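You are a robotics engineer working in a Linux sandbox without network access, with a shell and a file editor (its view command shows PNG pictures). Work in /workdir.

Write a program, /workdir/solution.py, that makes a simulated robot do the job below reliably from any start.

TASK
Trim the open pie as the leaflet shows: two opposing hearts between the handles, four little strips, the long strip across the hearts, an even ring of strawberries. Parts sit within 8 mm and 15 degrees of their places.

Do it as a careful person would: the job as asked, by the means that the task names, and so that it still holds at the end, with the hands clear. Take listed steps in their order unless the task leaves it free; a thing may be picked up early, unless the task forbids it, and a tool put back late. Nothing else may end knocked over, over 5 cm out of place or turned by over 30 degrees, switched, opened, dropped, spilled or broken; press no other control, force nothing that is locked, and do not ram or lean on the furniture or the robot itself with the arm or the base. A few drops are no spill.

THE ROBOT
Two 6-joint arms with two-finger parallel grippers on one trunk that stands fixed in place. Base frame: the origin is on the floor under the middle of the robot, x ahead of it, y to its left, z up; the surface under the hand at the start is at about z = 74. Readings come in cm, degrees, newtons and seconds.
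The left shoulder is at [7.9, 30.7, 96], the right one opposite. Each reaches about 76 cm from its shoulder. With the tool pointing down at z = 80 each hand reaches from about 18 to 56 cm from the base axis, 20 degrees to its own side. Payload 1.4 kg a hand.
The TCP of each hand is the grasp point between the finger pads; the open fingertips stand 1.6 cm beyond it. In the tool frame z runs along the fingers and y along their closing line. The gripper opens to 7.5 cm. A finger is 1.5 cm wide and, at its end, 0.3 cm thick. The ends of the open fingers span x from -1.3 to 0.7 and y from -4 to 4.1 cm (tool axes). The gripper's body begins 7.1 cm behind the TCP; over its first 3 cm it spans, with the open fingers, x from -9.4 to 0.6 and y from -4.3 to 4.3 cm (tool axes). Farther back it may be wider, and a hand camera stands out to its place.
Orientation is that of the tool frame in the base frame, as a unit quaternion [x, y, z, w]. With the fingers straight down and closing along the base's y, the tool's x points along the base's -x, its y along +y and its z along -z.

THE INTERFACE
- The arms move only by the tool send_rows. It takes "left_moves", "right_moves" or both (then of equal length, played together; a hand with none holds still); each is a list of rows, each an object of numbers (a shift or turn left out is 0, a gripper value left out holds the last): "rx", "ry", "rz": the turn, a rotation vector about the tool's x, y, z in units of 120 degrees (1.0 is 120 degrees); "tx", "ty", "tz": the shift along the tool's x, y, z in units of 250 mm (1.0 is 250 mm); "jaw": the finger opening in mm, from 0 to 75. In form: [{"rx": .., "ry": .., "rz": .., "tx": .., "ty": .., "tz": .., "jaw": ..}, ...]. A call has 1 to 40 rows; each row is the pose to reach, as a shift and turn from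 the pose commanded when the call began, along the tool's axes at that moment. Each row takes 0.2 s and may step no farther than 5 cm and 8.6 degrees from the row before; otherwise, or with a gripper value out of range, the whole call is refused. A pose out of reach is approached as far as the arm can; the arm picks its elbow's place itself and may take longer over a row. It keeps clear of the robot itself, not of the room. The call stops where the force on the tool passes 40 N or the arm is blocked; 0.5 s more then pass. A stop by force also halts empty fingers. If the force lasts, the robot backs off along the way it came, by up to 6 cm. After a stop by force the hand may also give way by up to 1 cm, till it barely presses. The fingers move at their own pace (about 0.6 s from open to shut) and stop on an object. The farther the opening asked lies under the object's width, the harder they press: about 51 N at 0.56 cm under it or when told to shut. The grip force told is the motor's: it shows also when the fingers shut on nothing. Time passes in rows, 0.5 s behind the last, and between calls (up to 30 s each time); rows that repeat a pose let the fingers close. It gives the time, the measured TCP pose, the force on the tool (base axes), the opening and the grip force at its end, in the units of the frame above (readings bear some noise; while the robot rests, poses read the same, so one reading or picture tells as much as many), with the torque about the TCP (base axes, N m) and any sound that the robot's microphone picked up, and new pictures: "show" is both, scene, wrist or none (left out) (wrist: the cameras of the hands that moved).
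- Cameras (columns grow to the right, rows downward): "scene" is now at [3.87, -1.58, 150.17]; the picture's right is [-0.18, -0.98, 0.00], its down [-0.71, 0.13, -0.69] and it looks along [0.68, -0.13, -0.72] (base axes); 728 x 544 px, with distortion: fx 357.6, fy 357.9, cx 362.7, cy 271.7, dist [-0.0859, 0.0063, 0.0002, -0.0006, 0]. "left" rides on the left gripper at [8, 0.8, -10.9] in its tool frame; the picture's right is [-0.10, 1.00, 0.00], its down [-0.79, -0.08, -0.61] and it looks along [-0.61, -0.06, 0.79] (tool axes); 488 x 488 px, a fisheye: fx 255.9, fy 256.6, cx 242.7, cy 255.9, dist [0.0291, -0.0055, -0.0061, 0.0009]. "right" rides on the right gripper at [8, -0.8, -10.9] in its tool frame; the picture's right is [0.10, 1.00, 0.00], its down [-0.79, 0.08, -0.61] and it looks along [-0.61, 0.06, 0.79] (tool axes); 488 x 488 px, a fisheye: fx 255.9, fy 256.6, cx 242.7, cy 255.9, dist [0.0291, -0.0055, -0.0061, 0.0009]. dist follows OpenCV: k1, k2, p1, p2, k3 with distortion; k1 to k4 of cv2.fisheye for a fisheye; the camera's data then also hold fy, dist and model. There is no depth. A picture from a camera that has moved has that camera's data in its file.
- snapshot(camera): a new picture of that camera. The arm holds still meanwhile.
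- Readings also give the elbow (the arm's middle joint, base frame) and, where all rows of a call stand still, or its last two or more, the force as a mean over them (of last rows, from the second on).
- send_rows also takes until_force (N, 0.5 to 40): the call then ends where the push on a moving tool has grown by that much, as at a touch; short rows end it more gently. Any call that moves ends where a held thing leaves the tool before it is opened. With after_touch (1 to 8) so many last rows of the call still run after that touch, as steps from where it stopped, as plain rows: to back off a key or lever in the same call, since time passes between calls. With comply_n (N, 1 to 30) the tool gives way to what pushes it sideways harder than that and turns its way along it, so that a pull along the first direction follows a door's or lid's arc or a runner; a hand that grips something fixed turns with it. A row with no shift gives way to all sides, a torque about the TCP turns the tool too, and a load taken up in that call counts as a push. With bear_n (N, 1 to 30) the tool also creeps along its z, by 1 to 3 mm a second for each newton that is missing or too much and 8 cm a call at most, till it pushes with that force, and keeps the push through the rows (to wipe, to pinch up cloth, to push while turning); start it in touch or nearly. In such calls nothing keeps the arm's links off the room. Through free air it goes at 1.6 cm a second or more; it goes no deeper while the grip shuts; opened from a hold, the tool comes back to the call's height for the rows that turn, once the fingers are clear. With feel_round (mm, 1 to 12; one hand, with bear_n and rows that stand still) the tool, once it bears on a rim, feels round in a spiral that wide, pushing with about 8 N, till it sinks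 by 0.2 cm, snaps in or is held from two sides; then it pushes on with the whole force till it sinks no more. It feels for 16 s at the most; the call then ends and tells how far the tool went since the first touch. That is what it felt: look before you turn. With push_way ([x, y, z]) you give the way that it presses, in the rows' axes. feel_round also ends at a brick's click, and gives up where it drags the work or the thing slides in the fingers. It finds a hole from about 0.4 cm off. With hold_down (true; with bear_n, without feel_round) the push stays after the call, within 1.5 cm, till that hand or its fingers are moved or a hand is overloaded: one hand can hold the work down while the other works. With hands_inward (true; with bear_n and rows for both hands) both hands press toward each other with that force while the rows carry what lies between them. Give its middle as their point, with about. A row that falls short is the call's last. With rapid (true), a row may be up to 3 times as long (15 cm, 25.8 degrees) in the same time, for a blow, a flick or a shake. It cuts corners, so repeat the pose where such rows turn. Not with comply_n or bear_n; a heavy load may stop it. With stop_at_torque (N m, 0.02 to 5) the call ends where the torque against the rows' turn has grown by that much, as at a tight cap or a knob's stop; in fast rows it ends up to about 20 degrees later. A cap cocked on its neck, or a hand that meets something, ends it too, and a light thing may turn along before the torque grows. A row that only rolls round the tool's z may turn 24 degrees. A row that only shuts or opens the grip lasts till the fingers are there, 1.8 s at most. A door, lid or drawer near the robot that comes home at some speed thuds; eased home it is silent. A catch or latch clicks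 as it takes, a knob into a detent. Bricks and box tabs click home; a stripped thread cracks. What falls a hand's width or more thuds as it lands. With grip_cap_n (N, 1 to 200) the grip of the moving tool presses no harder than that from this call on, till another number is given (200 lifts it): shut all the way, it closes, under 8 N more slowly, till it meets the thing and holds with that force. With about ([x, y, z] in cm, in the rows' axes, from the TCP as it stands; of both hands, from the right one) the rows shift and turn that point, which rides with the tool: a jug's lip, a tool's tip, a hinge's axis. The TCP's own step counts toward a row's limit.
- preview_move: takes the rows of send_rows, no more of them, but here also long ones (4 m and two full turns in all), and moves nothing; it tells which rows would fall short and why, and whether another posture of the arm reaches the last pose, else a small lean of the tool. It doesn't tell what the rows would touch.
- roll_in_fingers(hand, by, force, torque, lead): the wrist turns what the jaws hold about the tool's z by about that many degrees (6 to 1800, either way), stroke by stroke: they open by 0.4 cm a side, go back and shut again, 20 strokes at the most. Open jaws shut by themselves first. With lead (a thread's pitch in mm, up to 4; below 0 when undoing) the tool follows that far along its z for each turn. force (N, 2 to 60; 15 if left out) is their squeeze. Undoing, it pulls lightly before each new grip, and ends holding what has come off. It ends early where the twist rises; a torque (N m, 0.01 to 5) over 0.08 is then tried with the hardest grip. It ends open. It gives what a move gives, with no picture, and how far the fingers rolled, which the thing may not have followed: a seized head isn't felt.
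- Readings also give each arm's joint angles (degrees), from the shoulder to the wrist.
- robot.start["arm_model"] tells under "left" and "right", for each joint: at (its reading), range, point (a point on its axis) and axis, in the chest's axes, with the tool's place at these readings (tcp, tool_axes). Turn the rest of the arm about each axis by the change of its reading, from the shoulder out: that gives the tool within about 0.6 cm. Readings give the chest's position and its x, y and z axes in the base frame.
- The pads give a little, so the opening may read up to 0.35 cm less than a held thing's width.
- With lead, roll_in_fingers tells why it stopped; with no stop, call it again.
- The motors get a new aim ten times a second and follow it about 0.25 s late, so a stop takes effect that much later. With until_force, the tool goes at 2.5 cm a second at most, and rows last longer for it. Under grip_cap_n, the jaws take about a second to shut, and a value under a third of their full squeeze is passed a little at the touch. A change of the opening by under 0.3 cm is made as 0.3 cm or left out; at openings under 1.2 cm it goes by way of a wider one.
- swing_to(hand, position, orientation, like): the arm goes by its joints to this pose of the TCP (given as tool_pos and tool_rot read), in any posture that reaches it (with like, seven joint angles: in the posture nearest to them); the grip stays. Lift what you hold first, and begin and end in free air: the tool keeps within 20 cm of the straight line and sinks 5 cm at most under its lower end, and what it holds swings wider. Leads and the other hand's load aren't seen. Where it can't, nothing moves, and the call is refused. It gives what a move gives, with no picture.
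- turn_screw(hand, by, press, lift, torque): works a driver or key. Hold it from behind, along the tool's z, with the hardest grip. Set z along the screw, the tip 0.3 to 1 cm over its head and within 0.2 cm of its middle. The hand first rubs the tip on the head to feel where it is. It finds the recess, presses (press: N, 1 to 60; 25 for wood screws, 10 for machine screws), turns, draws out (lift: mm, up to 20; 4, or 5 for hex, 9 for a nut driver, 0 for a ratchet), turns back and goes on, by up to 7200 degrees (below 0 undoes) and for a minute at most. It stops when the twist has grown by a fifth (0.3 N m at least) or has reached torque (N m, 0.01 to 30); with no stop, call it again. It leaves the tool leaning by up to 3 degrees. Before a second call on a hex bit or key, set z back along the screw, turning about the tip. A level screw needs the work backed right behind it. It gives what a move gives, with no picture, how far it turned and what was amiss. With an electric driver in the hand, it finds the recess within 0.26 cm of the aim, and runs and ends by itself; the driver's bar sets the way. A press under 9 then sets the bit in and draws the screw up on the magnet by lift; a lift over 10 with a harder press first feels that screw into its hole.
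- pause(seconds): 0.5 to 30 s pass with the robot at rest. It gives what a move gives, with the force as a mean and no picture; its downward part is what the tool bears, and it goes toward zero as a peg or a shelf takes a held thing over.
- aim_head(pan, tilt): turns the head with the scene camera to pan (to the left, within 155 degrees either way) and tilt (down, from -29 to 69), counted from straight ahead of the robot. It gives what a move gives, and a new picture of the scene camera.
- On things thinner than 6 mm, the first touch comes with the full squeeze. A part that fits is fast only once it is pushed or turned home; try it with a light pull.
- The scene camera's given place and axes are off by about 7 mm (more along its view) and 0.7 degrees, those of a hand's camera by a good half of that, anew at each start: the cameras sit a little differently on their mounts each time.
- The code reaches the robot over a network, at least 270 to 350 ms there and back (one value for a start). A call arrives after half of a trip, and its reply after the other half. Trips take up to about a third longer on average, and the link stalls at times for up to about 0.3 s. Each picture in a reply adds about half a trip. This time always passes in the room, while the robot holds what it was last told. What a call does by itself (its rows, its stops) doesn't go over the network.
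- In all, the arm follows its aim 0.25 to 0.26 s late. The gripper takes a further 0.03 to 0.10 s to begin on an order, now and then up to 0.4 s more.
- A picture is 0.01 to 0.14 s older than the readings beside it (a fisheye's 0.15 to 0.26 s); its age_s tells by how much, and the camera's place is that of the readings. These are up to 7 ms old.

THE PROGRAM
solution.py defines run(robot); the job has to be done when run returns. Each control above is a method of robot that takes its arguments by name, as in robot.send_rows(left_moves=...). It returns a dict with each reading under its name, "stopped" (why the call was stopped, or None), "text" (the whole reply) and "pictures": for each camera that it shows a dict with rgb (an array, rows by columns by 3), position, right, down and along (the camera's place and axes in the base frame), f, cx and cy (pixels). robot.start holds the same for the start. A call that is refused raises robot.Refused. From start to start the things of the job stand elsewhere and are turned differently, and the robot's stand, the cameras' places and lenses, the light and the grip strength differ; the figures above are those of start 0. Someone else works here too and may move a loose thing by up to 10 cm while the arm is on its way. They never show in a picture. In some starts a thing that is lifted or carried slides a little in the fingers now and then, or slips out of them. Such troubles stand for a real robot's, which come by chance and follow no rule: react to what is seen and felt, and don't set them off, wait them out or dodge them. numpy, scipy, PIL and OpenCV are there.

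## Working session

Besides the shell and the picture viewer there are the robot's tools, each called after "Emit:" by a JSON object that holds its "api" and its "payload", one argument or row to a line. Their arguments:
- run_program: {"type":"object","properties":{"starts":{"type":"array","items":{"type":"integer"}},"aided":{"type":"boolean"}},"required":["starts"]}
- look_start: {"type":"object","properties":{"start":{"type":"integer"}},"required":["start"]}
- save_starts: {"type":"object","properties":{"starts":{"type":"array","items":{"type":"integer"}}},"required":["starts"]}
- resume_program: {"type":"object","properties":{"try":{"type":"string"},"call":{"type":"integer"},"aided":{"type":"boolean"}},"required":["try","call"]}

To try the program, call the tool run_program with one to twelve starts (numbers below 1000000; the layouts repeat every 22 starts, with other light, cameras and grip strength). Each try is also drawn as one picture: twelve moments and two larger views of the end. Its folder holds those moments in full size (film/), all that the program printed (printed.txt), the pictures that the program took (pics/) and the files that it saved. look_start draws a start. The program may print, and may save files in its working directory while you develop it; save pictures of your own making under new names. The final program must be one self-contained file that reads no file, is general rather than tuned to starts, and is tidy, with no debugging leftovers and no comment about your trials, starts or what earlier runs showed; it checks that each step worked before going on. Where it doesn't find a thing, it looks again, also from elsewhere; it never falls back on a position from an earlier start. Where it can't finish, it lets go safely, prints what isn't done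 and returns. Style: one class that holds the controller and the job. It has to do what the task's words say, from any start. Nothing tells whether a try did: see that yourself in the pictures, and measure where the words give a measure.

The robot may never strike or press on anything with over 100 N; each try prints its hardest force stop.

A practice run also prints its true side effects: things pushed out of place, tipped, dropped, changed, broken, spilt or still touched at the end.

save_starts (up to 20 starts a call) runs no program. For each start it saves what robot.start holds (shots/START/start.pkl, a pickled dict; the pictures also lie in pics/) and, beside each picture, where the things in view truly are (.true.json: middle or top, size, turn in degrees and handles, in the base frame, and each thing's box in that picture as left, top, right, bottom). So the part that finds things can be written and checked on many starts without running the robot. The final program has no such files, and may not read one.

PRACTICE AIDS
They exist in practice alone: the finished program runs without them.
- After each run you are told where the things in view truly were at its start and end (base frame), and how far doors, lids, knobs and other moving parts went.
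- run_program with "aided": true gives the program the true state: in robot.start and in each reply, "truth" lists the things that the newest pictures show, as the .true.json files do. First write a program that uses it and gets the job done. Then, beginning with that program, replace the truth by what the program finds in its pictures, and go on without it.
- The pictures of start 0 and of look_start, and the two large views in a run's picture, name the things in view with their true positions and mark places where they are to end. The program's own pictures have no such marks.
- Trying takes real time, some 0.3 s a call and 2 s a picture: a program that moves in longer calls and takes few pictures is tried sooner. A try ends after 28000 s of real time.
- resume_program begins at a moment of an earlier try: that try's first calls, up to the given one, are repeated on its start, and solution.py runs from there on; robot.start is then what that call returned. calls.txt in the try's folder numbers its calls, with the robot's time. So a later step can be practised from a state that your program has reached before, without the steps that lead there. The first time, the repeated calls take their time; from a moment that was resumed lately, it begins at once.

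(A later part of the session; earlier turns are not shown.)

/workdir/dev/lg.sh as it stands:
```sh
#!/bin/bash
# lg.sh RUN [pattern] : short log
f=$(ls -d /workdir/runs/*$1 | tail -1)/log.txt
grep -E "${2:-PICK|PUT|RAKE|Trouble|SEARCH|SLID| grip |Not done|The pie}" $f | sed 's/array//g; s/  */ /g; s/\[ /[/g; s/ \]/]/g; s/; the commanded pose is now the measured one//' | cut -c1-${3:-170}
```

```bash
cd /workdir && cat dev/build.py; cat dev/devlog.py | head -250
```

```text
import sys,glob
core=''.join(open(f).read() for f in sorted(glob.glob('/workdir/src/p?_*.py')))
mode=sys.argv[1] if len(sys.argv)>1 else 'dev'
if mode!='final':
    core+='\nVERBOSE, STOP = %r, %r\n'%('v' in sys.argv[2:],mode)+open('/workdir/dev/devlog.py').read()
if mode.startswith('x'):
    core+=open('/workdir/dev/%s.py'%mode).read()
compile(core,'solution.py','exec')
open('/workdir/solution.py','w').write(core); print(mode,len(core.splitlines()),'lines')


import pickle, time, traceback, os
LIMIT, SEARCHES = 3000, 8
np.set_printoptions(precision=2, suppress=True, linewidth=200)
NAME = {'thick pastry heart': 'heart', 'little pastry strip': 'little strip', 'long pastry strip': 'long strip', 'hulled strawberry': 'berry', 'open strawberry pie': 'pie'}


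def wrap(angle, period=360.0):
    return (angle + period / 2) % period - period / 2


def plain(x):
    if isinstance(x, Record):
        return {'__rec__': id(x), **{k: plain(v) for k, v in x.__dict__.items()}}
    if isinstance(x, dict):
        return {k: plain(v) for k, v in x.items()}
    if isinstance(x, list):
        return [plain(v) for v in x]
    return x


class Dev(PieTrimmer):
    n = 0
    stage = ''
    maps = None

    def say(self, *a):
        print('%3d %5.1f' % (self.n, self.reading['t']), *a, flush=True)

    def name(self, t):
        return 'pie' if t is self.pie else '%s%d' % (t.kind.replace(' ', '_'), self.parts.index(t))

    def call(self, control, **a):
        self.n += 1
        if self.reading['t'] > LIMIT:
            raise TimeoutError('dev time limit')
        super().call(control, **a)
        self.calls = getattr(self, 'calls', [])
        self.calls.append(dict(n=self.n, control=control, stage=self.stage, cmd={h: self.arms[h].command.copy() for h in HANDS}, hands=[h for h in HANDS if h + '_moves' in a],
                               r={k: v for k, v in self.reading.items() if k != 'pictures'}))
        if self.reading['stopped']:
            self.say('STOPPED', self.reading['stopped'])

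    def dump(self, name):
        d = {k: v for k, v in self.__dict__.items() if k not in ('robot', 'calls', 'ground', 'table', 'clutter', 'reserved', 'maps')}
        d['reading'] = dict(self.reading, pictures={c: {k: v for k, v in p.items() if k != 'rgb'} for c, p in self.reading['pictures'].items()})
        d['maps'] = [cv2.imencode('.png', m.astype(np.uint8))[1] for m in (self.ground > 74.1, self.table, self.clutter, self.reserved)]
        pickle.dump(plain(d), open(name, 'wb'))

    def study(self, view):
        self.dump('s%03d_%s.pkl' % (self.n, view.camera))
        before = [t.lost for t in (self.pie, *self.parts)]
        cam = self.camera_pose(view)
        t0 = time.process_time()
        super().study(view)
        now = self.camera_pose(view)
        ch = [('-' if t.lost else '+') + self.name(t) for t, b in zip((self.pie, *self.parts), before) if t.lost != b]
        held = view.camera != 'scene' and self.arms[view.camera].held
        self.say('   look', view.camera, self.stage, '%.1fs' % (time.process_time() - t0), 'cam', unrigid(inverse(cam) @ now), 'seen', sum(t.seen == self.looks for t in self.parts), 'pie' * (self.pie.seen == self.looks), *ch,
                 *(('held', held.thing.seen == self.looks, self.state[held.thing.slots]) if held else ()))

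    def truth_of(self, t):
        T = [x for x in self.reading.get('truth') or [] if NAME.get(x['name']) == t.kind]
        if T:
            x = min(T, key=lambda x: length(self.position(t)[:2] - x['centre'][:2]))
            return 'true %s yaw %s tilt %s' % (x['centre'], x['yaw'], x['tilt'])
        return ''

    def reach(self, hand, pose, **o):
        super().reach(hand, pose, **o)
        if VERBOSE:
            self.say('      reach err', self.tool_pose(hand)[:3, 3] - pose[:3, 3], unrigid(inverse(pose) @ self.tool_pose(hand))[3:], 'F', self.reading[hand + '_ft_force'])

    def settle(self, hand, pose):
        super().settle(hand, pose)
        self.say('     settled', self.tool_pose(hand)[:3, 3] - pose[:3, 3])

    def set_jaw(self, hand, *a):
        super().set_jaw(hand, *a)
        self.grips = getattr(self, 'grips', []) + ['%d/%d' % (self.jaw(hand) * 100 + .5, self.reading[hand + '_grip_force'] * 10 + .5)]

    def feels_grip(self, hand, least):
        ok = super().feels_grip(hand, least)
        self.grips = getattr(self, 'grips', []) + ['(%d/%d)' % (self.jaw(hand) * 100 + .5, self.reading[hand + '_grip_force'] * 10 + .5)]
        return ok

    def pinch(self, hand, hold, *a):
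        self.grips = []
        ok = super().pinch(hand, hold, *a)
        self.say('     grip', ok, 'w%.2f' % hold.width, *self.grips)
        return ok

    def let_go(self, hand, **o):
        self.say('     letgo', self.jaw(hand), self.reading[hand + '_grip_force'])
        super().let_go(hand, **o)

    def pick(self, m):
        tool = m.start @ m.hold.tool
        tilt = lambda p: np.degrees(np.arccos(-p[2, 2]))
        self.say('PICK', self.name(m.thing), m.hand, 'cost %.1f' % m.cost, 'at', m.start[:3, 3], 'lying' * int(m.start[2, 2] < .8), 'to', m.goal[:3, 3], 'tilt %.0f/%.0f' % (tilt(tool), tilt(m.goal @ m.hold.tool)), 'slant %.2f' % tool[2, 1], 'w %.2f' % m.hold.width, 'jaw %.1f' % m.hold.jaw, 'q', self.joints_for(m.hand, tool).round())
        self.stage = 'pick'
        super().pick(m)

    def draw_nearer(self, m):
        self.say('RAKE', self.name(m.thing), self.position(m.thing), 'r %.1f' % min(self.reaches(self.position(m.thing))), 'lying' * int(self.is_lying(m.thing)), m.way[:3, 3])
        self.stage = 'rake'
        super().draw_nearer(m)
        self.say('RAKED', self.position(m.thing), 'r %.1f' % min(self.reaches(self.position(m.thing))), 'lying' * int(self.is_lying(m.thing)))

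    def put(self, hand, goal):
        t = self.arms[hand].held.thing
        self.stage = 'put'
        super().put(hand, goal)
        i = min((i for i, d in enumerate(DESIGN) if d[0] == t.kind), key=lambda i: self.miss(t, i)[0])
        self.say('PUT', self.name(t), 'seen' if t.seen == self.looks else 'LOST' if t.lost else 'UNSEEN', self.position(t), 'yaw %.0f' % self.yaw(t), 'lying' * int(self.is_lying(t)), 'off', self.position(t) - goal[:3, 3], 'miss %d %.2f %.0f' % (i, *self.miss(t, i)) if self.is_on_pie(t) else '', self.truth_of(t))
        self.stage = ''

    def slide_pie(self, d):
        self.say('SLIDE', d, self.position(self.pie), self.yaw(self.pie))
        self.stage = 'slide'
        super().slide_pie(d)
        self.stage = ''
        self.say('SLID', self.position(self.pie), self.yaw(self.pie), self.pie.lost, self.truth_of(self.pie))

    def survey(self, *a):
        view = super().survey(*a)
        self.say('SURVEYED', *((self.position(self.pie), '%.1f' % self.yaw(self.pie), self.pie.lost, self.truth_of(self.pie)) if self.pie.origin is not None else ()))
        return view

    def send(self, paths, **o):
        super().send(paths, **o)
        if o.get('pushes'):
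            self.say('      loaded', *[(self.tool_pose(h)[:3, 3], (self.arms[h].command - self.joints(h)).round(1), o['pushes'][h].round(1)) for h in paths])

    def search(self):
        self.say('SEARCH', *[self.name(t) for t in self.missing()])
        self.searches = getattr(self, 'searches', 0) + 1
        if self.searches > SEARCHES:
            raise TimeoutError('dev search limit')
        super().search()

    def world(self):
        for t in (self.pie, *self.parts):
            self.say('  ', self.name(t), 'LOST' * t.lost, *((self.position(t), 'yaw %.0f' % self.yaw(t), 'lying' * int(self.is_lying(t)), t.place, '%.2f %.0f' % self.miss(t, t.place) if t.place is not None else '') if t.origin is not None else ()))

    def get_bearings(self):
        super().get_bearings()
        self.world()
        self.dump('world.pkl')
        if STOP == 'bearings':
            raise Trouble('stop')

    def move_pie(self, wanted):
        self.say('MOVE PIE', wanted.__name__)
        if wanted.__name__ == 'way_home':
            self.world()
            self.end_check('before')
        super().move_pie(wanted)
        self.say('MOVED PIE', self.position(self.pie), 'home', self.home)
        if STOP == 'fetch' and wanted.__name__ == 'way_home':
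            raise Trouble('stop')

    def trim(self):
        if STOP != 'fetch':
            super().trim()

    def end_check(self, tag=''):
        if not self.robot.start.get('truth') or STOP == 'fetch':
            return
        self.park()
        T = self.robot.aim_head(pan=-12.0, tilt=58.0)['truth']
        T = [t for t in T if t['centre'][2] > 78]
        pie = dict(centre=np.mean([t['centre'] for t in T], 0), yaw=self.yaw(self.pie))
        for _ in range(5):
            frame = inverse(shift(pie['centre']) @ turn(Z, pie['yaw']))
            out, twist, offs = [], [], []
            for kind, u, v, yaw in DESIGN:
                t = min((t for t in T if NAME.get(t['name']) == kind), key=lambda t: length((frame @ np.r_[t['centre'], 1])[:2] - [u, v]))
                p = (frame @ np.r_[t['centre'], 1])[:2]
                out.append((length(p - [u, v]), abs(wrap(t['yaw'] - pie['yaw'] - yaw, SYMMETRY[kind])) * (kind != 'berry'), t['tilt']))
                offs.append(p - [u, v])
                twist += [wrap(bearing(p) - bearing(np.array([u, v])))] * (kind == 'berry')
            pie['yaw'] += np.median(twist)
            good = [k for k in range(17) if out[k][0] < 2]
            pie['centre'] = np.array(pie['centre'], float)
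            pie['centre'][:2] += inverse(frame)[:2, :2] @ np.mean([offs[k] for k in good], 0)
        out = np.array(out)
        print('TRUE count', len(T))
        out[7 + np.argmax(out[7:, 0]), 0] *= len(T) > 16
        print('TRUE fit', pie['centre'][:2], '%.1f' % pie['yaw'])
        self.say('ERRS', *['%.1f/%d/%d' % tuple(o) for o in out])
        print('TRUE max %.2f cm %.0f deg tilt %.0f' % tuple(out.max(0)), tag, 'pie', self.position(self.pie)[:2], 'home', self.home)

    def run(self):
        t0 = time.time()
        try:
            super().run()
        except Exception:
            print(traceback.format_exc())
        self.world()
        try:
            self.end_check()
        except Exception:
            print(traceback.format_exc())
        self.dump('end.pkl')
        pickle.dump(self.calls, open('calls.pkl', 'wb'))
        print('TRUE? own max miss %.2f' % max(min(self.miss(p, i)[0] for i, d in enumerate(DESIGN) if d[0] == p.kind) for p in self.parts if p.origin is not None), 'pie', self.position(self.pie)[:2], '%.1f' % self.yaw(self.pie), 'home', self.home)
        print('real %.0f s, cpu %.0f s' % (time.time() - t0, time.process_time()))


def run(robot):
    import contextlib, sys
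    with open('log.txt', 'w') as f, contextlib.redirect_stdout(f):
        Dev(robot).run()
    L = open('log.txt').read().splitlines()
    print('\n'.join(x[:110] for x in L if x.startswith(('Trouble', 'Not done', 'The pie', 'real', 'Traceback', 'TRUE')))[-900:])
```

```bash
cd /workdir && dev/lg.sh 046_start64 "PICK|PUT|RAKE|Trouble|SEARCH|SLID|Not done|The pie" 150 | sed -n '/PUT long/,$p' | head -70
```

```text
237 634.0 PUT long_strip6 UNSEEN [43.54 -14.68 79.5] yaw 89 off [-0.03 0.01 0.] miss 6 0.04 0 true [43.3, -15.1, 79.5] yaw 89.0 tilt 0
237 634.0 PICK berry13 right cost 0.9 at [41.53 -40.58 75.66] to [52.18 -12.03 80.] tilt 14/14 slant 0.01 w 2.79 jaw 3.5 q [-16. 35. 98. 34. -1. -17.]
251 667.8 PUT berry13 seen [52.12 -12.15 80.] yaw 14 off [-0.06 -0.12 0.] miss 15 0.11 0 true [52.0, -12.6, 80.0] yaw -32.0 tilt 0
251 667.8 PICK berry11 right cost 1.0 at [42.72 -46.87 75.68] to [52.1 -17.63 80.] tilt 6/6 slant 0.01 w 2.79 jaw 3.5 q [-25. 47. 75. 53. 4. 4.]
265 701.3 PUT berry11 seen [52.06 -17.57 80.] yaw -46 off [-0.04 0.06 -0.] miss 14 0.08 0 true [51.9, -18.1, 80.0] yaw 121.0 tilt 0
265 701.3 PICK berry12 right cost 1.3 at [33.67 -41.25 75.66] to [49. -7.52 80.] tilt 10/10 slant 0.01 w 2.79 jaw 3.5 q [-21. 27. 113. 33. -1. -22.]
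281 737.5 PUT berry12 UNSEEN [49. -7.52 80.] yaw 0 off [0. 0. -0.2] miss 16 0.01 0 true [47.5, -7.5, 79.5] yaw 44.0 tilt 106
281 737.5 PICK berry9 right cost 0.8 at [34.4 -47.52 75.69] to [48.76 -22.08 80.] tilt 2/2 slant 0.00 w 2.79 jaw 3.5 q [-31. 41. 88. 53. 4. -2.]
297 773.8 PUT berry9 seen [48.75 -22.06 80.] yaw -76 off [-0.01 0.02 -0.] miss 13 0.06 0 true [48.6, -22.4, 80.0] yaw 29.0 tilt 0
297 773.8 PICK berry12 right cost 0.9 at [48.41 -7.23 80.] to [49.04 -7.54 80.] tilt 14/14 slant 0.00 w 2.79 jaw 3.5 q [29. 51. 57. 58. 1. -2.]
Trouble: a berry is not where it was
300 786.1 PICK berry12 left cost 5.1 at [47.85 -7.06 79.5] lying to [31. 12. 75.95] tilt 54/32 slant 0.00 w 2.79 jaw 3.5 q [-47. 43. 87. -6. -17. -17.
316 834.9 PUT berry12 seen [30.64 11.03 75.7] yaw 75 off [-0.36 -0.97 -0.25] true [30.2, 10.2, 75.7] yaw 34.0 tilt 0
316 834.9 PICK berry12 right cost 2.1 at [30.64 11.03 75.7] to [49.09 -7.51 80.] tilt 10/10 slant -0.00 w 2.79 jaw 3.5 q [60. 57. 54. 58. 1. -1.]
331 878.7 PUT berry12 seen [49.15 -7.62 80.] yaw 89 off [0.06 -0.11 -0.] miss 16 0.13 0 true [48.8, -8.0, 80.0] yaw 64.0 tilt 0
331 878.7 PICK berry10 right cost 2.0 at [56.34 -50.52 76.51] to [43.84 -5.69 80.] tilt 26/26 slant 0.01 w 2.79 jaw 3.5 q [-21. 58. 55. 42. 7. 7.]
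351 924.1 PUT berry10 seen [43.66 -5.5 79.97] yaw -61 off [-0.18 0.18 -0.03] miss 7 0.27 0 true [43.4, -6.1, 80.0] yaw -52.0 tilt 0
351 924.1 PICK berry7 right cost 2.0 at [52.28 -62.39 75.75] to [43.49 -23.69 80.] tilt 34/34 slant 0.00 w 2.79 jaw 3.5 q [-33. 58. 60. 30. 9. 8.]
365 959.6 PUT berry7 seen [43.55 -24.1 80.01] yaw -0 off [0.07 -0.41 -0.19] miss 12 0.44 0 true [43.4, -25.0, 79.8] yaw 12.0 tilt 83
365 959.6 PICK berry14 right cost 3.3 at [71.64 -35.72 75.72] to [38.52 -7.27 80.] tilt 46/46 slant 0.00 w 2.79 jaw 3.5 q [-5. 73. 36. 26. -2. -5.]
378 993.8 PUT berry14 seen [38.27 -7.31 79.99] yaw 89 off [-0.25 -0.03 -0.01] miss 8 0.26 0 true [37.9, -7.9, 80.0] yaw 176.0 tilt 0
378 993.8 PICK berry16 right cost 2.8 at [43.93 -54.26 75.22] lying to [52. -47.5 76.75] tilt 50/36 slant 0.00 w 2.79 jaw 3.5 q [-39. 38. 111. -12. -2
395 1034.3 PUT berry16 seen [51.46 -47.98 76.5] yaw 45 off [-0.54 -0.48 -0.25] true [51.2, -48.5, 76.5] yaw -92.0 tilt 0
395 1034.3 PICK berry16 right cost 1.5 at [51.46 -47.98 76.5] to [38.26 -21.82 80.] tilt 26/26 slant -0.00 w 2.79 jaw 3.5 q [-20. 47. 77. 31. 6. 7.]
408 1067.1 PUT berry16 seen [37.95 -22.16 79.97] yaw 29 off [-0.32 -0.33 -0.03] miss 11 0.47 0 true [37.9, -22.5, 80.0] yaw -34.0 tilt 0
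408 1067.1 PICK berry7 right cost 7.8 at [44.14 -24.42 79.52] lying to [38. -37. 75.21] tilt 22/22 slant -0.00 w 2.79 jaw 3.5 q [13. 28. 97. 43. 21. 5
420 1098.5 PUT berry7 seen [37.53 -37.43 75.21] yaw -99 lying off [-0.47 -0.43 0.] true [37.3, -38.1, 75.2] yaw -15.0 tilt 106
420 1098.5 PICK berry7 right cost 3.1 at [37.53 -37.43 75.21] lying to [52. -47.5 76.75] tilt 34/52 slant 0.00 w 2.79 jaw 3.5 q [-34. 48. 92. 57. -27.
437 1136.7 PUT berry7 seen [51.1 -47.31 76.45] yaw -15 off [-0.9 0.19 -0.3] true [50.6, -47.7, 76.5] yaw 94.0 tilt 0
437 1136.7 PICK berry7 right cost 1.9 at [51.1 -47.31 76.45] to [43.57 -23.64 80.] tilt 10/10 slant 0.00 w 2.78 jaw 3.5 q [-20. 59. 50. 62. 2. -7.]
451 1168.9 PUT berry7 seen [43.53 -23.61 79.99] yaw 14 off [-0.04 0.03 -0.01] miss 12 0.06 0 true [43.3, -24.1, 80.0] yaw 121.0 tilt 0
451 1168.9 PICK berry15 right cost 11.4 at [60.71 -61.43 75.21] lying to [34.5 -47.5 75.21] tilt 51/50 slant -0.00 w 2.79 jaw 3.5 q [-20. 79. 23. 47. 
465 1204.8 PUT berry15 seen [34.45 -47.42 75.21] yaw -90 lying off [-0.05 0.08 -0.] true [34.1, -48.1, 75.2] yaw -179.0 tilt 106
465 1204.8 PICK berry15 right cost 2.9 at [34.45 -47.42 75.21] lying to [52. -37. 76.75] tilt 34/52 slant -0.00 w 2.79 jaw 3.5 q [-47. 60. 67. 80. -18
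484 1248.0 PUT berry15 seen [51.05 -37.33 76.45] yaw 15 off [-0.95 -0.33 -0.3] true [50.5, -37.8, 76.5] yaw -89.0 tilt 0
484 1248.0 PICK berry15 right cost 1.8 at [51.05 -37.33 76.45] to [35.23 -11.73 80.] tilt 2/2 slant 0.00 w 2.79 jaw 3.5 q [-14. 59. 53. 70. 1. 60.]
496 1280.2 PUT berry15 UNSEEN [35.23 -11.73 80.] yaw 0 off [0. 0. -0.2] miss 9 0.00 0 true [33.8, -13.1, 79.7] yaw -53.0 tilt 90
496 1280.2 RAKE berry8 [73.02 -58.39 75.77] r 72.8 [-4.6 1.95 -0.]
505 1309.4 RAKED [70.55 -57.14 75.7] r 70.0 
505 1309.4 RAKE berry8 [70.55 -57.14 75.7] r 70.0 [-2.3 0.97 -0.]
513 1335.4 RAKED [68.98 -56.59 75.7] r 68.4 
513 1335.4 PICK berry8 right cost 7.9 at [68.98 -56.59 75.7] to [35.15 -17.3 80.] tilt 50/50 slant -0.00 w 2.78 jaw 3.5 q [-21. 77. 28. 25. 9. 4.]
532 1379.5 PUT berry8 UNSEEN [35.15 -17.3 80.] yaw 0 off [0. 0. -0.2] miss 10 0.03 0 true [33.8, -13.1, 79.7] yaw -53.0 tilt 90
532 1379.5 PICK berry15 right cost 7.9 at [34.34 -12.47 79.49] lying to [34.5 5. 75.21] tilt 2/2 slant 0.00 w 2.79 jaw 3.5 q [33. 32. 91. 56. 2. -6.]
550 1422.2 PUT berry15 seen [33.68 5.12 75.21] yaw -131 lying off [-0.82 0.12 -0.] true [33.2, 4.5, 75.2] yaw -153.0 tilt 106
550 1422.2 PICK berry8 left cost 5.3 at [36.87 -19.86 79.48] lying to [31. -2. 75.21] tilt 40/40 slant -0.00 w 3.36 jaw 4.3 q [-64. 55. 54. 34. -22. -
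568 1473.4 PUT berry8 seen [30.93 -1.85 75.2] yaw -43 lying off [-0.07 0.15 -0.01] true [33.2, 4.5, 75.2] yaw -153.0 tilt 106
568 1473.4 PICK berry15 right cost 2.8 at [33.74 5.09 75.22] lying to [41.5 8.5 76.75] tilt 50/36 slant 0.00 w 2.79 jaw 3.5 q [54. 35. 118. -23. 6. 4.
587 1526.7 PUT berry15 seen [41.22 8.56 76.5] yaw -30 off [-0.28 0.06 -0.25] true [40.7, 7.8, 76.5] yaw 165.0 tilt 0
587 1526.7 SEARCH berry10
589 1535.2 PICK berry15 left cost 1.1 at [41.2 8.52 76.43] to [35.31 -11.71 80.] tilt 2/2 slant 0.00 w 2.79 jaw 3.5 q [-34. 49. 70. 56. 0. 7.]
605 1581.7 PUT berry15 seen [35.18 -11.75 80.01] yaw -166 off [-0.13 -0.05 0.01] miss 9 0.14 0 true [34.6, -12.3, 80.0] yaw 45.0 tilt 0
605 1581.7 PICK berry8 right cost 7.7 at [30.96 -1.85 75.17] lying to [41.5 8.5 76.01] tilt 26/26 slant -0.00 w 2.79 jaw 3.5 q [45. 38. 91. 55. -24. -
622 1635.3 PUT berry8 seen [41.53 8.52 76.] yaw -135 lying off [0.03 0.02 -0.] true [43.4, -6.1, 80.0] yaw -52.0 tilt 0
622 1635.3 PICK berry8 right cost 3.5 at [41.53 8.52 76.] lying to [41.5 8.5 76.75] tilt 54/32 slant 0.00 w 2.79 jaw 3.5 q [49. 44. 100. -18. 4. 2.]
Trouble: a berry is not where it was
623 1639.4 SEARCH berry8
627 1657.7 PICK berry8 right cost 4.7 at [41.45 8.45 76.] lying to [41.5 8.5 76.75] tilt 50/36 slant -0.00 w 2.79 jaw 3.5 q [49. 43. 97. -10. 4. 2.]
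Trouble: a berry is not where it was
631 1675.8 SEARCH berry8
635 1693.3 PICK berry8 right cost 5.8 at [41.46 8.47 76.] lying to [41.5 8.5 76.75] tilt 50/36 slant -0.00 w 2.79 jaw 3.5 q [49. 43. 96. -9. 4. 2.]
Trouble: a berry is not where it was
639 1714.5 SEARCH berry8
643 1732.4 PICK berry8 right cost 6.8 at [41.47 8.48 76.] lying to [41.5 8.5 76.75] tilt 54/32 slant -0.00 w 2.79 jaw 3.5 q [49. 44. 100. -17. 5. 2.]
Trouble: a berry is not where it was
647 1754.5 SEARCH berry8
651 1772.8 PICK berry8 right cost 8.4 at [41.47 8.48 75.99] lying to [41.5 8.5 76.75] tilt 54/32 slant -0.00 w 2.79 jaw 3.5 q [49. 44. 100. -17. 5. 2.
Trouble: a berry is not where it was
655 1794.3 SEARCH berry8
659 1812.2 PICK berry8 right cost 9.2 at [41.47 8.48 75.99] lying to [41.5 8.5 76.75] tilt 54/32 slant -0.00 w 2.79 jaw 3.5 q [49. 44. 100. -17. 5. 2.
```

```bash
cd /workdir && dev/lg.sh 046_start5 "PICK|PUT|RAKE|Trouble|SEARCH|SLID|Not done|The pie" 150 | sed -n '/PUT long/,$p' | head -70; cat dev/xtopple.py; cat tmp/v53.py
```

```text
175 489.4 PUT long_strip6 UNSEEN [55.83 -29.02 79.5] yaw -90 off [0.05 -0.1 0.] miss 6 0.11 0 true [56.0, -30.2, 79.5] yaw -90.0 tilt 0
175 489.4 SEARCH pie heart1
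177 498.2 PICK berry15 right cost 2.6 at [56.13 -59.94 76.5] to [64.47 -31.72 80.] tilt 38/38 slant -0.01 w 2.79 jaw 3.5 q [-30. 61. 53. 30. 3. -1.]
190 531.7 PUT berry15 seen [63.97 -31.56 79.94] yaw -15 off [-0.5 0.15 -0.06] miss 14 0.55 0 true [63.7, -32.5, 80.0] yaw -99.0 tilt 0
190 531.7 PICK berry15 right cost 2.2 at [63.97 -31.56 79.94] to [64.5 -31.7 80.] tilt 34/34 slant -0.00 w 2.79 jaw 3.5 q [-2. 60. 46. 42. 1. -2.]
206 565.4 PUT berry15 seen [64.27 -31.77 79.98] yaw -15 off [-0.22 -0.07 -0.02] miss 14 0.27 0 true [64.3, -32.8, 80.0] yaw -114.0 tilt 0
206 565.4 PICK berry13 right cost 3.6 at [42.86 -64.79 76.41] to [64.53 -26.14 80.] tilt 37/38 slant -0.03 w 2.79 jaw 3.5 q [-44. 47. 82. 18. -5. -12.
220 602.0 PUT berry13 seen [64.23 -26.13 79.99] yaw -15 off [-0.3 0.01 -0.01] miss 15 0.32 0 true [64.3, -32.8, 80.0] yaw -114.0 tilt 0
220 602.0 PICK berry12 right cost 3.2 at [36.62 -37.47 75.7] to [61.29 -36.22 80.] tilt 26/26 slant 0.00 w 2.79 jaw 3.5 q [-18. 25. 119. 22. -17. -46.
237 644.8 PUT berry12 UNSEEN [61.29 -36.22 80.] yaw 0 off [0. 0. -0.2] miss 13 0.02 0 true [60.7, -38.7, 79.5] yaw -41.0 tilt 106
237 644.8 PICK berry8 right cost 3.4 at [24.74 -58.4 75.64] to [61.26 -21.65 80.] tilt 30/30 slant -0.01 w 2.79 jaw 3.5 q [-50. 26. 118. 15. 21. 36.]
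250 681.7 PUT berry8 seen [60.95 -21.47 79.99] yaw -15 off [-0.32 0.18 -0.01] miss 16 0.36 0 true [60.9, -22.6, 80.0] yaw -158.0 tilt 0
250 681.7 PICK berry9 right cost 3.7 at [26.45 -45.21 75.64] to [61.29 -36.2 80.] tilt 26/26 slant -0.00 w 2.79 jaw 3.5 q [-28. 19. 127. 30. 28. 75.]
265 722.8 PUT berry9 UNSEEN [61.16 -36.21 80.] yaw 15 off [-0.13 -0.01 0.] miss 13 0.14 0 true [63.5, -36.1, 79.5] yaw 129.0 tilt 106
265 722.8 PICK berry10 right cost 3.0 at [44.44 -77.87 75.68] to [56.01 -37.93 80.] tilt 38/38 slant -0.01 w 2.79 jaw 3.5 q [-51. 71. 36. 38. -1. -5.]
277 756.1 PUT berry10 UNSEEN [55.87 -37.93 80.] yaw 60 off [-0.14 -0. 0.] miss 12 0.14 0 true [57.3, -37.0, 79.5] yaw -152.0 tilt 106
277 756.1 SEARCH berry9
278 761.2 PICK berry10 right cost 3.9 at [55.61 -38.39 79.99] to [56.04 -37.91 80.] tilt 14/14 slant 0.00 w 2.78 jaw 3.5 q [-19. 59. 46. 75. -11. 101.
Trouble: a berry is not where it was
280 770.6 PICK berry10 right cost 4.0 at [54.83 -39.09 79.52] lying to [38. -44. 75.95] tilt 54/32 slant 0.00 w 2.79 jaw 3.5 q [-23. 57. 55. 62. -51. 
296 816.5 PUT berry10 seen [37.96 -44.15 75.7] yaw 76 off [-0.04 -0.15 -0.25] true [38.0, -45.3, 75.7] yaw 120.0 tilt 0
296 816.5 PICK berry9 right cost 7.8 at [57.32 -35.87 79.49] lying to [41.5 12. 76.01] tilt 26/26 slant -0.00 w 2.79 jaw 3.5 q [-3. 58. 45. 67. 24. 58
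315 861.2 PUT berry9 seen [41.52 12.09 76.01] yaw 63 lying off [0.02 0.09 0.] true [41.7, 10.9, 76.0] yaw -26.0 tilt 106
315 861.2 PICK berry11 right cost 3.9 at [55.1 -68.54 76.55] to [61.34 -36.17 80.] tilt 42/42 slant 0.00 w 2.79 jaw 3.5 q [-36. 69. 40. 32. 8. 6.]
330 901.1 PUT berry11 seen [60.99 -36.16 79.96] yaw 0 off [-0.35 0. -0.04] miss 13 0.37 0 true [60.7, -37.2, 80.0] yaw 6.0 tilt 0
330 901.1 PICK berry10 right cost 3.3 at [38.07 -44.21 75.65] to [56.07 -37.9 80.] tilt 14/14 slant -0.00 w 2.79 jaw 3.5 q [-24. 59. 59. 79. 2. 4.]
344 936.5 PUT berry10 seen [55.69 -37.75 80.01] yaw -120 off [-0.38 0.14 0.01] miss 12 0.44 0 true [55.5, -38.9, 80.0] yaw 28.0 tilt 0
344 936.5 PICK berry11 right cost 3.4 at [60.72 -36.17 80.08] to [61.39 -36.16 80.] tilt 30/30 slant 0.01 w 2.78 jaw 3.5 q [-9. 57. 48. 50. -10. -21.]
363 981.3 PUT berry11 seen [61.45 -36.17 80.] yaw 0 off [0.06 -0.01 -0.] miss 13 0.07 0 true [61.4, -37.2, 80.0] yaw -10.0 tilt 0
363 981.3 PICK berry16 right cost 4.0 at [64.36 -59.47 75.69] to [56.04 -19.89 80.] tilt 46/46 slant -0.00 w 2.79 jaw 3.5 q [-26. 76. 29. 31. 5. 3.]
375 1012.7 PUT berry16 UNSEEN [56.04 -19.89 80.] yaw 0 off [0. 0. -0.2] miss 7 0.01 0 true [57.2, -20.5, 79.8] yaw 165.0 tilt 87
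375 1012.7 PICK berry9 left cost 2.3 at [41.5 12.08 76.01] lying to [41.5 12. 76.75] tilt 34/52 slant 0.00 w 2.79 jaw 3.5 q [-11. 56. 73. 63. 32. -68.
392 1059.2 PUT berry9 seen [40.62 11.92 76.47] yaw 15 off [-0.88 -0.08 -0.28] true [40.1, 10.7, 76.5] yaw -91.0 tilt 0
392 1059.2 PICK berry9 right cost 2.1 at [40.62 11.92 76.47] to [50.82 -36.19 80.] tilt 34/34 slant -0.00 w 2.79 jaw 3.5 q [50. 52. 70. 27. 5. 4.]
412 1111.3 PUT berry9 seen [50.51 -36.35 79.98] yaw 30 off [-0.31 -0.17 -0.02] miss 11 0.37 0 true [50.5, -37.4, 80.0] yaw -105.0 tilt 0
412 1111.3 RAKE berry7 [64.76 -76.16 75.71] r 74.7 [-4.6 1.97 -0.]
Trouble: a berry did not come nearer
420 1139.1 RAKE berry7 [64.69 -76.09 75.71] r 74.6 [-4.6 1.96 -0.]
428 1163.6 RAKED [63.14 -75.47 75.7] r 73.0 
428 1163.6 RAKE berry7 [63.14 -75.47 75.7] r 73.0 [-4.86 1.17 -0.]
435 1185.2 RAKED [59.45 -74.61 75.7] r 69.6 
435 1185.2 RAKE berry7 [59.45 -74.61 75.7] r 69.6 [-2.42 0.64 -0.]
442 1203.9 RAKED [57.36 -74.23 75.7] r 67.8 
442 1203.9 PICK berry7 right cost 8.6 at [57.36 -74.23 75.7] to [50.82 -21.62 80.] tilt 50/50 slant -0.01 w 2.78 jaw 3.5 q [-39. 81. 22. 30. 7. 3.]
461 1251.8 PUT berry7 seen [50.56 -21.72 79.99] yaw -45 off [-0.26 -0.1 -0.01] miss 8 0.28 0 true [50.4, -22.7, 80.0] yaw -70.0 tilt 0
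461 1251.8 SEARCH berry16
462 1256.7 PICK berry16 right cost 4.9 at [57.76 -19.57 79.49] lying to [34.5 -16. 75.21] tilt 20/20 slant -0.00 w 3.36 jaw 4.3 q [22. 67. 34. 80. 22.
485 1310.2 PUT berry16 seen [35. -15.87 75.21] yaw -4 lying off [0.5 0.13 0.] true [35.0, -17.0, 75.2] yaw -51.0 tilt 106
485 1310.2 PICK berry16 right cost 6.6 at [35. -15.87 75.21] lying to [34.5 -16. 75.21] tilt 2/2 slant -0.00 w 2.79 jaw 3.5 q [21. 38. 94. 53. 2. 25.]
505 1357.2 PUT berry16 seen [34.6 -16.02 75.21] yaw 120 lying off [0.1 -0.02 -0.] true [34.4, -16.9, 75.2] yaw 75.0 tilt 106
505 1357.2 PICK berry16 left cost 3.9 at [34.6 -16.02 75.21] lying to [38. -2. 76.75] tilt 50/36 slant 0.00 w 2.79 jaw 3.5 q [-59. 49. 86. -6. 1. 2.]
525 1413.1 PUT berry16 seen [37.67 -2.35 76.5] yaw 32 off [-0.33 -0.35 -0.25] true [37.2, -3.8, 76.5] yaw -134.0 tilt 0
525 1413.1 PICK berry16 right cost 3.8 at [37.67 -2.35 76.5] to [56.12 -19.89 80.] tilt 18/18 slant 0.00 w 2.78 jaw 3.5 q [40. 39. 88. 38. 0. -7.]
540 1459.3 PUT berry16 seen [56.2 -19.96 80.] yaw 15 off [0.08 -0.07 0.] miss 7 0.10 0 true [56.1, -21.1, 80.0] yaw -166.0 tilt 0
540 1459.3 RAKE berry14 [73.25 -49.56 75.69] r 70.0 [-4.97 0.54 -0.]
548 1486.7 RAKED [70.33 -49.64 75.7] r 67.3 
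548 1486.7 PICK berry14 right cost 7.4 at [70.33 -49.64 75.7] to [47.57 -31.67 80.] tilt 50/50 slant -0.00 w 2.79 jaw 3.5 q [-20. 83. 17. 34. -13. -13
560 1519.3 PUT berry14 UNSEEN [47.57 -31.67 80.] yaw 0 off [0. 0. -0.2] miss 10 0.00 0 true [49.5, -33.6, 79.5] yaw -106.0 tilt 106
564 1537.3 SEARCH
566 1543.7 SEARCH
568 1550.1 SEARCH
570 1556.7 SEARCH
574 1579.0 PICK berry14 right cost 12.5 at [49.62 -32.44 79.47] lying to [38. 8.5 76.01] tilt 54/54 slant 0.30 w 2.79 jaw 3.5 q [3. 28. 121. -14. 29. 
590 1620.4 PUT berry14 seen [38.49 8.16 76.02] yaw 63 lying off [0.49 -0.34 0.01] true [38.7, 6.7, 76.0] yaw -26.0 tilt 106
590 1620.4 PICK berry14 left cost 2.3 at [38.49 8.16 76.02] lying to [38. 8.5 76.75] tilt 34/52 slant 0.00 w 2.79 jaw 3.5 q [-17. 51. 82. 54. 33. -76.
606 1667.2 PUT berry14 UNSEEN [38.09 8.44 76.5] yaw 15 off [0.09 -0.06 -0.25] true [36.8, 6.9, 76.5] yaw -90.0 tilt 0
606 1667.2 PICK berry14 right cost 2.0 at [38.09 8.44 76.5] to [47.56 -31.65 80.] tilt 34/34 slant 0.00 w 2.79 jaw 3.5 q [50. 44. 85. 19. 5. 4.]
627 1722.3 PUT berry14 seen [47.29 -31.67 79.97] yaw 0 off [-0.27 -0.02 -0.03] miss 10 0.30 0 true [47.4, -32.8, 80.0] yaw -135.0 tilt 0
631 1740.2 SEARCH
633 1746.8 SEARCH

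_put = Dev.put


def topple_put(self, hand, goal):
    held = self.arms[hand].held
    t = held.thing
    count = sum(p.kind == 'berry' and p.place is not None for p in self.parts)
    self.toppled = getattr(self, 'toppled', [])
    if t.kind == 'berry' and self.on_pie(goal[:3, 3]) and count in (2, 5, 8, 9) and count not in self.toppled:
        self.toppled.append(count)
        rng = np.random.default_rng(self.n)
        yaw, spin = combinations(np.arange(0, 360, 30.), np.arange(0, 360, 15.))
        G = resting_pose('berry', goal[:2, 3], FILLING, yaw, 48.0) @ turn(Z, spin)
        costs = self.pose_costs(hand, G @ held.hold.tool, held.hold.jaw, self.heights()) + 4 * rng.random(len(G))
        if np.isfinite(costs.min()):
            self.say('TOPPLE', self.name(t), yaw[np.argmin(costs)])
            self.fake = goal[:3, 3]
            try:
                return _put(self, hand, G[np.argmin(costs)])
            finally:
                self.fake = None
    return _put(self, hand, goal)


_let_go = Dev.let_go


def fake_let_go(self, hand, **o):
    t = self.arms[hand].held.thing
    _let_go(self, hand, **o)
    if not o and self.fake is not None:
        self.suppose_resting(t, self.fake, 0.0, False, (0.3, 5.0))


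Dev.put, Dev.let_go, Dev.fake = topple_put, fake_let_go, None
SEARCHES = 14
import sys; sys.path.insert(0,'/workdir/dev')
from off import *
tag=sys.argv[1]; idx=int(sys.argv[2]); lo,hi=int(sys.argv[3]),int(sys.argv[4]); ims=[]
for n,cam in looks(tag):
    if lo<=n<=hi:
        c,v=step(tag,n,cam); c.study(v); b=c.parts[idx]
        u,w=c.pixels(v,c.position(b)[None])[0]; k=3; R=int(np.clip(v.lens['f']*4.5/length(c.position(b)-c.camera_pose(v)[:3,3]),25,75))
        raw=np.pad(v.lens['rgb'],((200,200),(200,200),(0,0)))
        if not(-50<u<v.lens['rgb'].shape[1]+50 and -50<w<v.lens['rgb'].shape[0]+50): continue
        x0,y0=int(u)-R,int(w)-R
        a=cv2.resize(raw[y0+200:y0+200+2*R,x0+200:x0+200+2*R],(200,200),interpolation=cv2.INTER_CUBIC).astype(float)*1.5
        o=a.copy(); rel=inverse(c.camera_pose(v))@c.pose(b)
        for P,N,*_ in c.edges_of(v,b,inverse(rel)[:3,3]):
            for p in (project(v.lens,apply(rel,P))+.5-[x0,y0])*100/R: cv2.circle(o,tuple(int(t) for t in p),1,(0,255,0) if b.seen==c.looks else (255,255,0),-1)
        if cam!='scene': o=o[::-1,::-1]
        o=np.ascontiguousarray(np.clip(o,0,255).astype(np.uint8)); f=c.fit(v,b)
        cv2.putText(o,'%d %s%s %.2f'%(n,cam[0],' H' if b.hand else ' L' if c.is_lying(b) else '',f.misfit),(3,14),0,.5,(255,255,255),1); ims.append(o)
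cv2.imwrite('tmp/v.png',grid(ims,7)[:,:,::-1]); print(len(ims))
```

```bash
cd /workdir && sed -n '/^622 /,/^636 /p' runs/046_start64/log.txt | cut -c1-170 | head -40; python tmp/v53.py 046_start64 8 618 643
```

```text
622 1635.3    look right put 0.1s cam [ 0.01  0.01 -0.02  0.01  0.03  0.01] seen 1 
622 1635.3 PUT berry8 seen [41.53  8.52 76.  ] yaw -135 lying off [ 0.03  0.02 -0.  ]  true [43.4, -6.1, 80.0] yaw -52.0 tilt 0
622 1635.3 PICK berry8 right cost 3.5 at [41.53  8.52 76.  ] lying to [41.5   8.5  76.75] tilt 54/32 slant 0.00 w 2.79 jaw 3.5 q [ 49.  44. 100. -18.   4.   2.]
623 1639.4    look right pick 0.2s cam [-0.01 -0.03 -0.03  0.09 -0.03 -0.01] seen 0  -berry8
Trouble: a berry is not where it was
623 1639.4 SEARCH berry8
627 1657.7    look left pick 0.3s cam [ 0.08  0.11 -0.04 -0.42  0.39  0.33] seen 9 pie +berry8
627 1657.7 PICK berry8 right cost 4.7 at [41.45  8.45 76.  ] lying to [41.5   8.5  76.75] tilt 50/36 slant -0.00 w 2.79 jaw 3.5 q [ 49.  43.  97. -10.   4.   2.]
631 1675.8    look right pick 0.3s cam [-0. -0.  0.  0. -0. -0.] seen 0  -berry8
Trouble: a berry is not where it was
631 1675.8 SEARCH berry8
635 1693.3    look left pick 0.3s cam [-0.02  0.02 -0.04 -0.02 -0.09  0.03] seen 10 pie +berry8
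635 1693.3 PICK berry8 right cost 5.8 at [41.46  8.47 76.  ] lying to [41.5   8.5  76.75] tilt 50/36 slant -0.00 w 2.79 jaw 3.5 q [49. 43. 96. -9.  4.  2.]
639 1714.5    look right pick 0.2s cam [-0. -0.  0.  0. -0. -0.] seen 0  -berry8
Trouble: a berry is not where it was
639 1714.5 SEARCH berry8
643 1732.4    look left pick 0.4s cam [ 0.01  0.    0.   -0.03  0.1  -0.01] seen 9 pie +berry8
643 1732.4 PICK berry8 right cost 6.8 at [41.47  8.48 76.  ] lying to [41.5   8.5  76.75] tilt 54/32 slant -0.00 w 2.79 jaw 3.5 q [ 49.  44. 100. -17.   5.   2.]
647 1754.5    look right pick 0.2s cam [-0. -0. -0.  0. -0. -0.] seen 0  -berry8
Trouble: a berry is not where it was
647 1754.5 SEARCH berry8
651 1772.8    look left pick 0.3s cam [ 0.   -0.02 -0.    0.08  0.02  0.  ] seen 10 pie +berry8
651 1772.8 PICK berry8 right cost 8.4 at [41.47  8.48 75.99] lying to [41.5   8.5  76.75] tilt 54/32 slant -0.00 w 2.79 jaw 3.5 q [ 49.  44. 100. -17.   5.   2.]
655 1794.3    look right pick 0.2s cam [-0. -0.  0.  0. -0. -0.] seen 0  -berry8
Trouble: a berry is not where it was
655 1794.3 SEARCH berry8
659 1812.2    look left pick 0.3s cam [-0.    0.02  0.01 -0.09  0.02 -0.  ] seen 9 pie +berry8
659 1812.2 PICK berry8 right cost 9.2 at [41.47  8.48 75.99] lying to [41.5   8.5  76.75] tilt 54/32 slant -0.00 w 2.79 jaw 3.5 q [ 49.  44. 100. -17.   5.   2.]
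663 1833.7    look right pick 0.3s cam [-0. -0.  0.  0. -0. -0.] seen 0  -berry8
Trouble: a berry is not where it was
663 1833.7 SEARCH berry8
667 1851.7    look left pick 0.3s cam [-0.02 -0.01 -0.03  0.07 -0.03 -0.01] seen 9 pie +berry8
667 1851.7 PICK berry8 right cost 10.3 at [41.48  8.49 75.99] lying to [41.5   8.5  76.75] tilt 50/36 slant -0.00 w 2.79 jaw 3.5 q [49. 43. 96. -9.  5.  3.]
671 1872.7    look right pick 0.3s cam [-0. -0. -0.  0. -0. -0.] seen 0  -berry8
Trouble: a berry is not where it was
671 1872.7 SEARCH berry8
675 1890.3    look left pick 0.3s cam [ 0.01  0.02 -0.   -0.09  0.07  0.05] seen 9 pie +berry8
675 1890.3 PICK berry8 right cost 11.9 at [41.48  8.49 75.99] lying to [41.5   8.5  76.75] tilt 50/36 slant -0.00 w 2.79 jaw 3.5 q [49. 43. 96. -9.  5.  3.]
679 1911.3    look right pick 0.3s cam [-0.  0.  0.  0. -0. -0.] seen 0  -berry8
Trouble: a berry is not where it was
9
```

View /workdir/tmp/v.png

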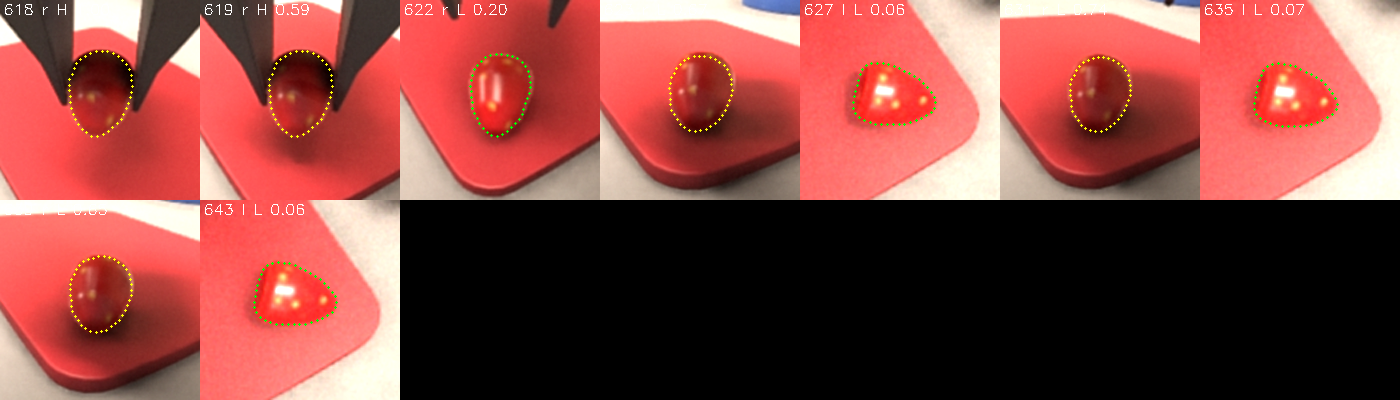

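```bash
cd /workdir && cat dev/off.py; ls runs/046_start64/pics | sed -n '1,3p;$p'
```

```text
import sys,pickle,time,json,glob,os; sys.path.insert(0,'/workdir/dev')
import lib
exec(''.join(open(f).read() for f in sorted(glob.glob('/workdir/src/p?_*.py')))+'\nVERBOSE,STOP=False,""\n'+open('/workdir/dev/devlog.py').read())
def overlay(c,view,k=2,gain=1.25):
    im=cv2.resize(np.ascontiguousarray(view.lens['rgb']),None,fx=k,fy=k,interpolation=cv2.INTER_CUBIC).astype(float)*gain
    im[cv2.resize(view.hidden,None,fx=k,fy=k,interpolation=0)>0]+=[0,0,40]
    cam=c.camera_pose(view); L=[t for t in (c.pie,*c.parts) if t.origin is not None]
    if view.camera!='scene': L.append(Record(kind='fingers',origin=np.eye(4),hand=view.camera,seen=c.looks,lost=False))
    for t in L:
        rel=inverse(cam)@c.pose(t)
        if unit(rel[:3,3])[2]<.2: continue
        col=(0,255,0) if t.seen==c.looks else (255,0,255) if t.lost else (255,255,0)
        if t.kind=='berry' and c.is_lying(t) and t.seen==c.looks: col=(0,255,255)
        for P,N,*_ in c.edges_of(view,t,inverse(rel)[:3,3]):
            for u,v in (project(view.lens,apply(rel,P))+.5)*k:
                if 0<=u<im.shape[1]-1 and 0<=v<im.shape[0]-1: im[int(v):int(v)+1+(k>1),int(u):int(u)+1+(k>1)]=col
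    return im if view.camera=='scene' else im[::-1,::-1]
def mapim(c):
    im=np.zeros(MAP_SHAPE+(3,)); im[c.table]=110; im[c.ground>74.1]=(200,200,120); im[c.clutter]=(60,60,200)
    for t in (c.pie,*c.parts):
        if t.origin is not None: draw(im,apply(c.pose(t),SHAPES[t.kind]),(255,0,255) if t.lost else (0,255,255) if t.kind=='berry' and c.is_lying(t) else (200,0,0) if t.kind in('berry','pie') else (255,255,255))
    return im[::-1,::-1]
def unplain(x,memo):
    if isinstance(x,dict):
        if '__rec__' in x:
            if x['__rec__'] not in memo: memo[x['__rec__']]=Record(**{k:unplain(v,memo) for k,v in x.items() if k!='__rec__'})
            return memo[x['__rec__']]
        return {k:unplain(v,memo) for k,v in x.items()}
    if isinstance(x,list): return [unplain(v,memo) for v in x]
    return x
def restore(path,cls=None):
    d=unplain(pickle.load(open(path,'rb')),{}); c=object.__new__(cls or PieTrimmer); c.__dict__.update(d)
    g,c.table,c.clutter,c.reserved=[cv2.imdecode(m,0)>0 for m in d['maps']]; c.ground=np.where(g,BOARD,TABLE).astype(np.float32)
    for t in (c.pie,*c.parts): t.__dict__.setdefault('doubts',0); t.__dict__.setdefault('unlikely',0.0); t.__dict__.setdefault('sought',False)
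    return c
def rundir(tag):
    return sorted(glob.glob('/workdir/runs/'+(tag if '_' in tag else '*_start'+tag)))[-1]
def step(tag,n,cam='*',cls=None):
    "controller before the study of call n, and its view"
    d=rundir(tag); f=glob.glob('%s/s%03d_%s.pkl'%(d,n,cam))[0]; cam=f.split('_')[-1][:-4]; c=restore(f,cls); p=c.reading['pictures'][cam]
    best=None
    for g in glob.glob('%s/pics/*_%s.json'%(d,cam)):
        j=json.load(open(g)); e=length(np.array(j['position'])-p['position'])+length(np.array(j['along'])-p['along'])+abs(j['age_s']-p['age_s'])
        if best is None or e<best[0]: best=e,g
    p['rgb']=cv2.imread(best[1][:-4]+'png')[:,:,::-1].copy()
    return c,c.make_view(cam,p)
def looks(tag): return [(int(os.path.basename(f)[1:].split('_')[0]),f.split('_')[-1][:-4]) for f in sorted(glob.glob(rundir(tag)+'/s[0-9]*.pkl'),key=lambda f:int(os.path.basename(f)[1:].split('_')[0]))]
def grid(ims,w):
    h=max(i.shape[0] for i in ims); v=max(i.shape[1] for i in ims); ims=[np.pad(i,((0,h-i.shape[0]),(0,v-i.shape[1]),(0,0))) for i in ims]; ims+=[0*ims[0]]*(-len(ims)%w)
    return np.vstack([np.hstack(ims[i:i+w]) for i in range(0,len(ims),w)])
000_left.json
000_left.png
000_right.json
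798_scene.png
```

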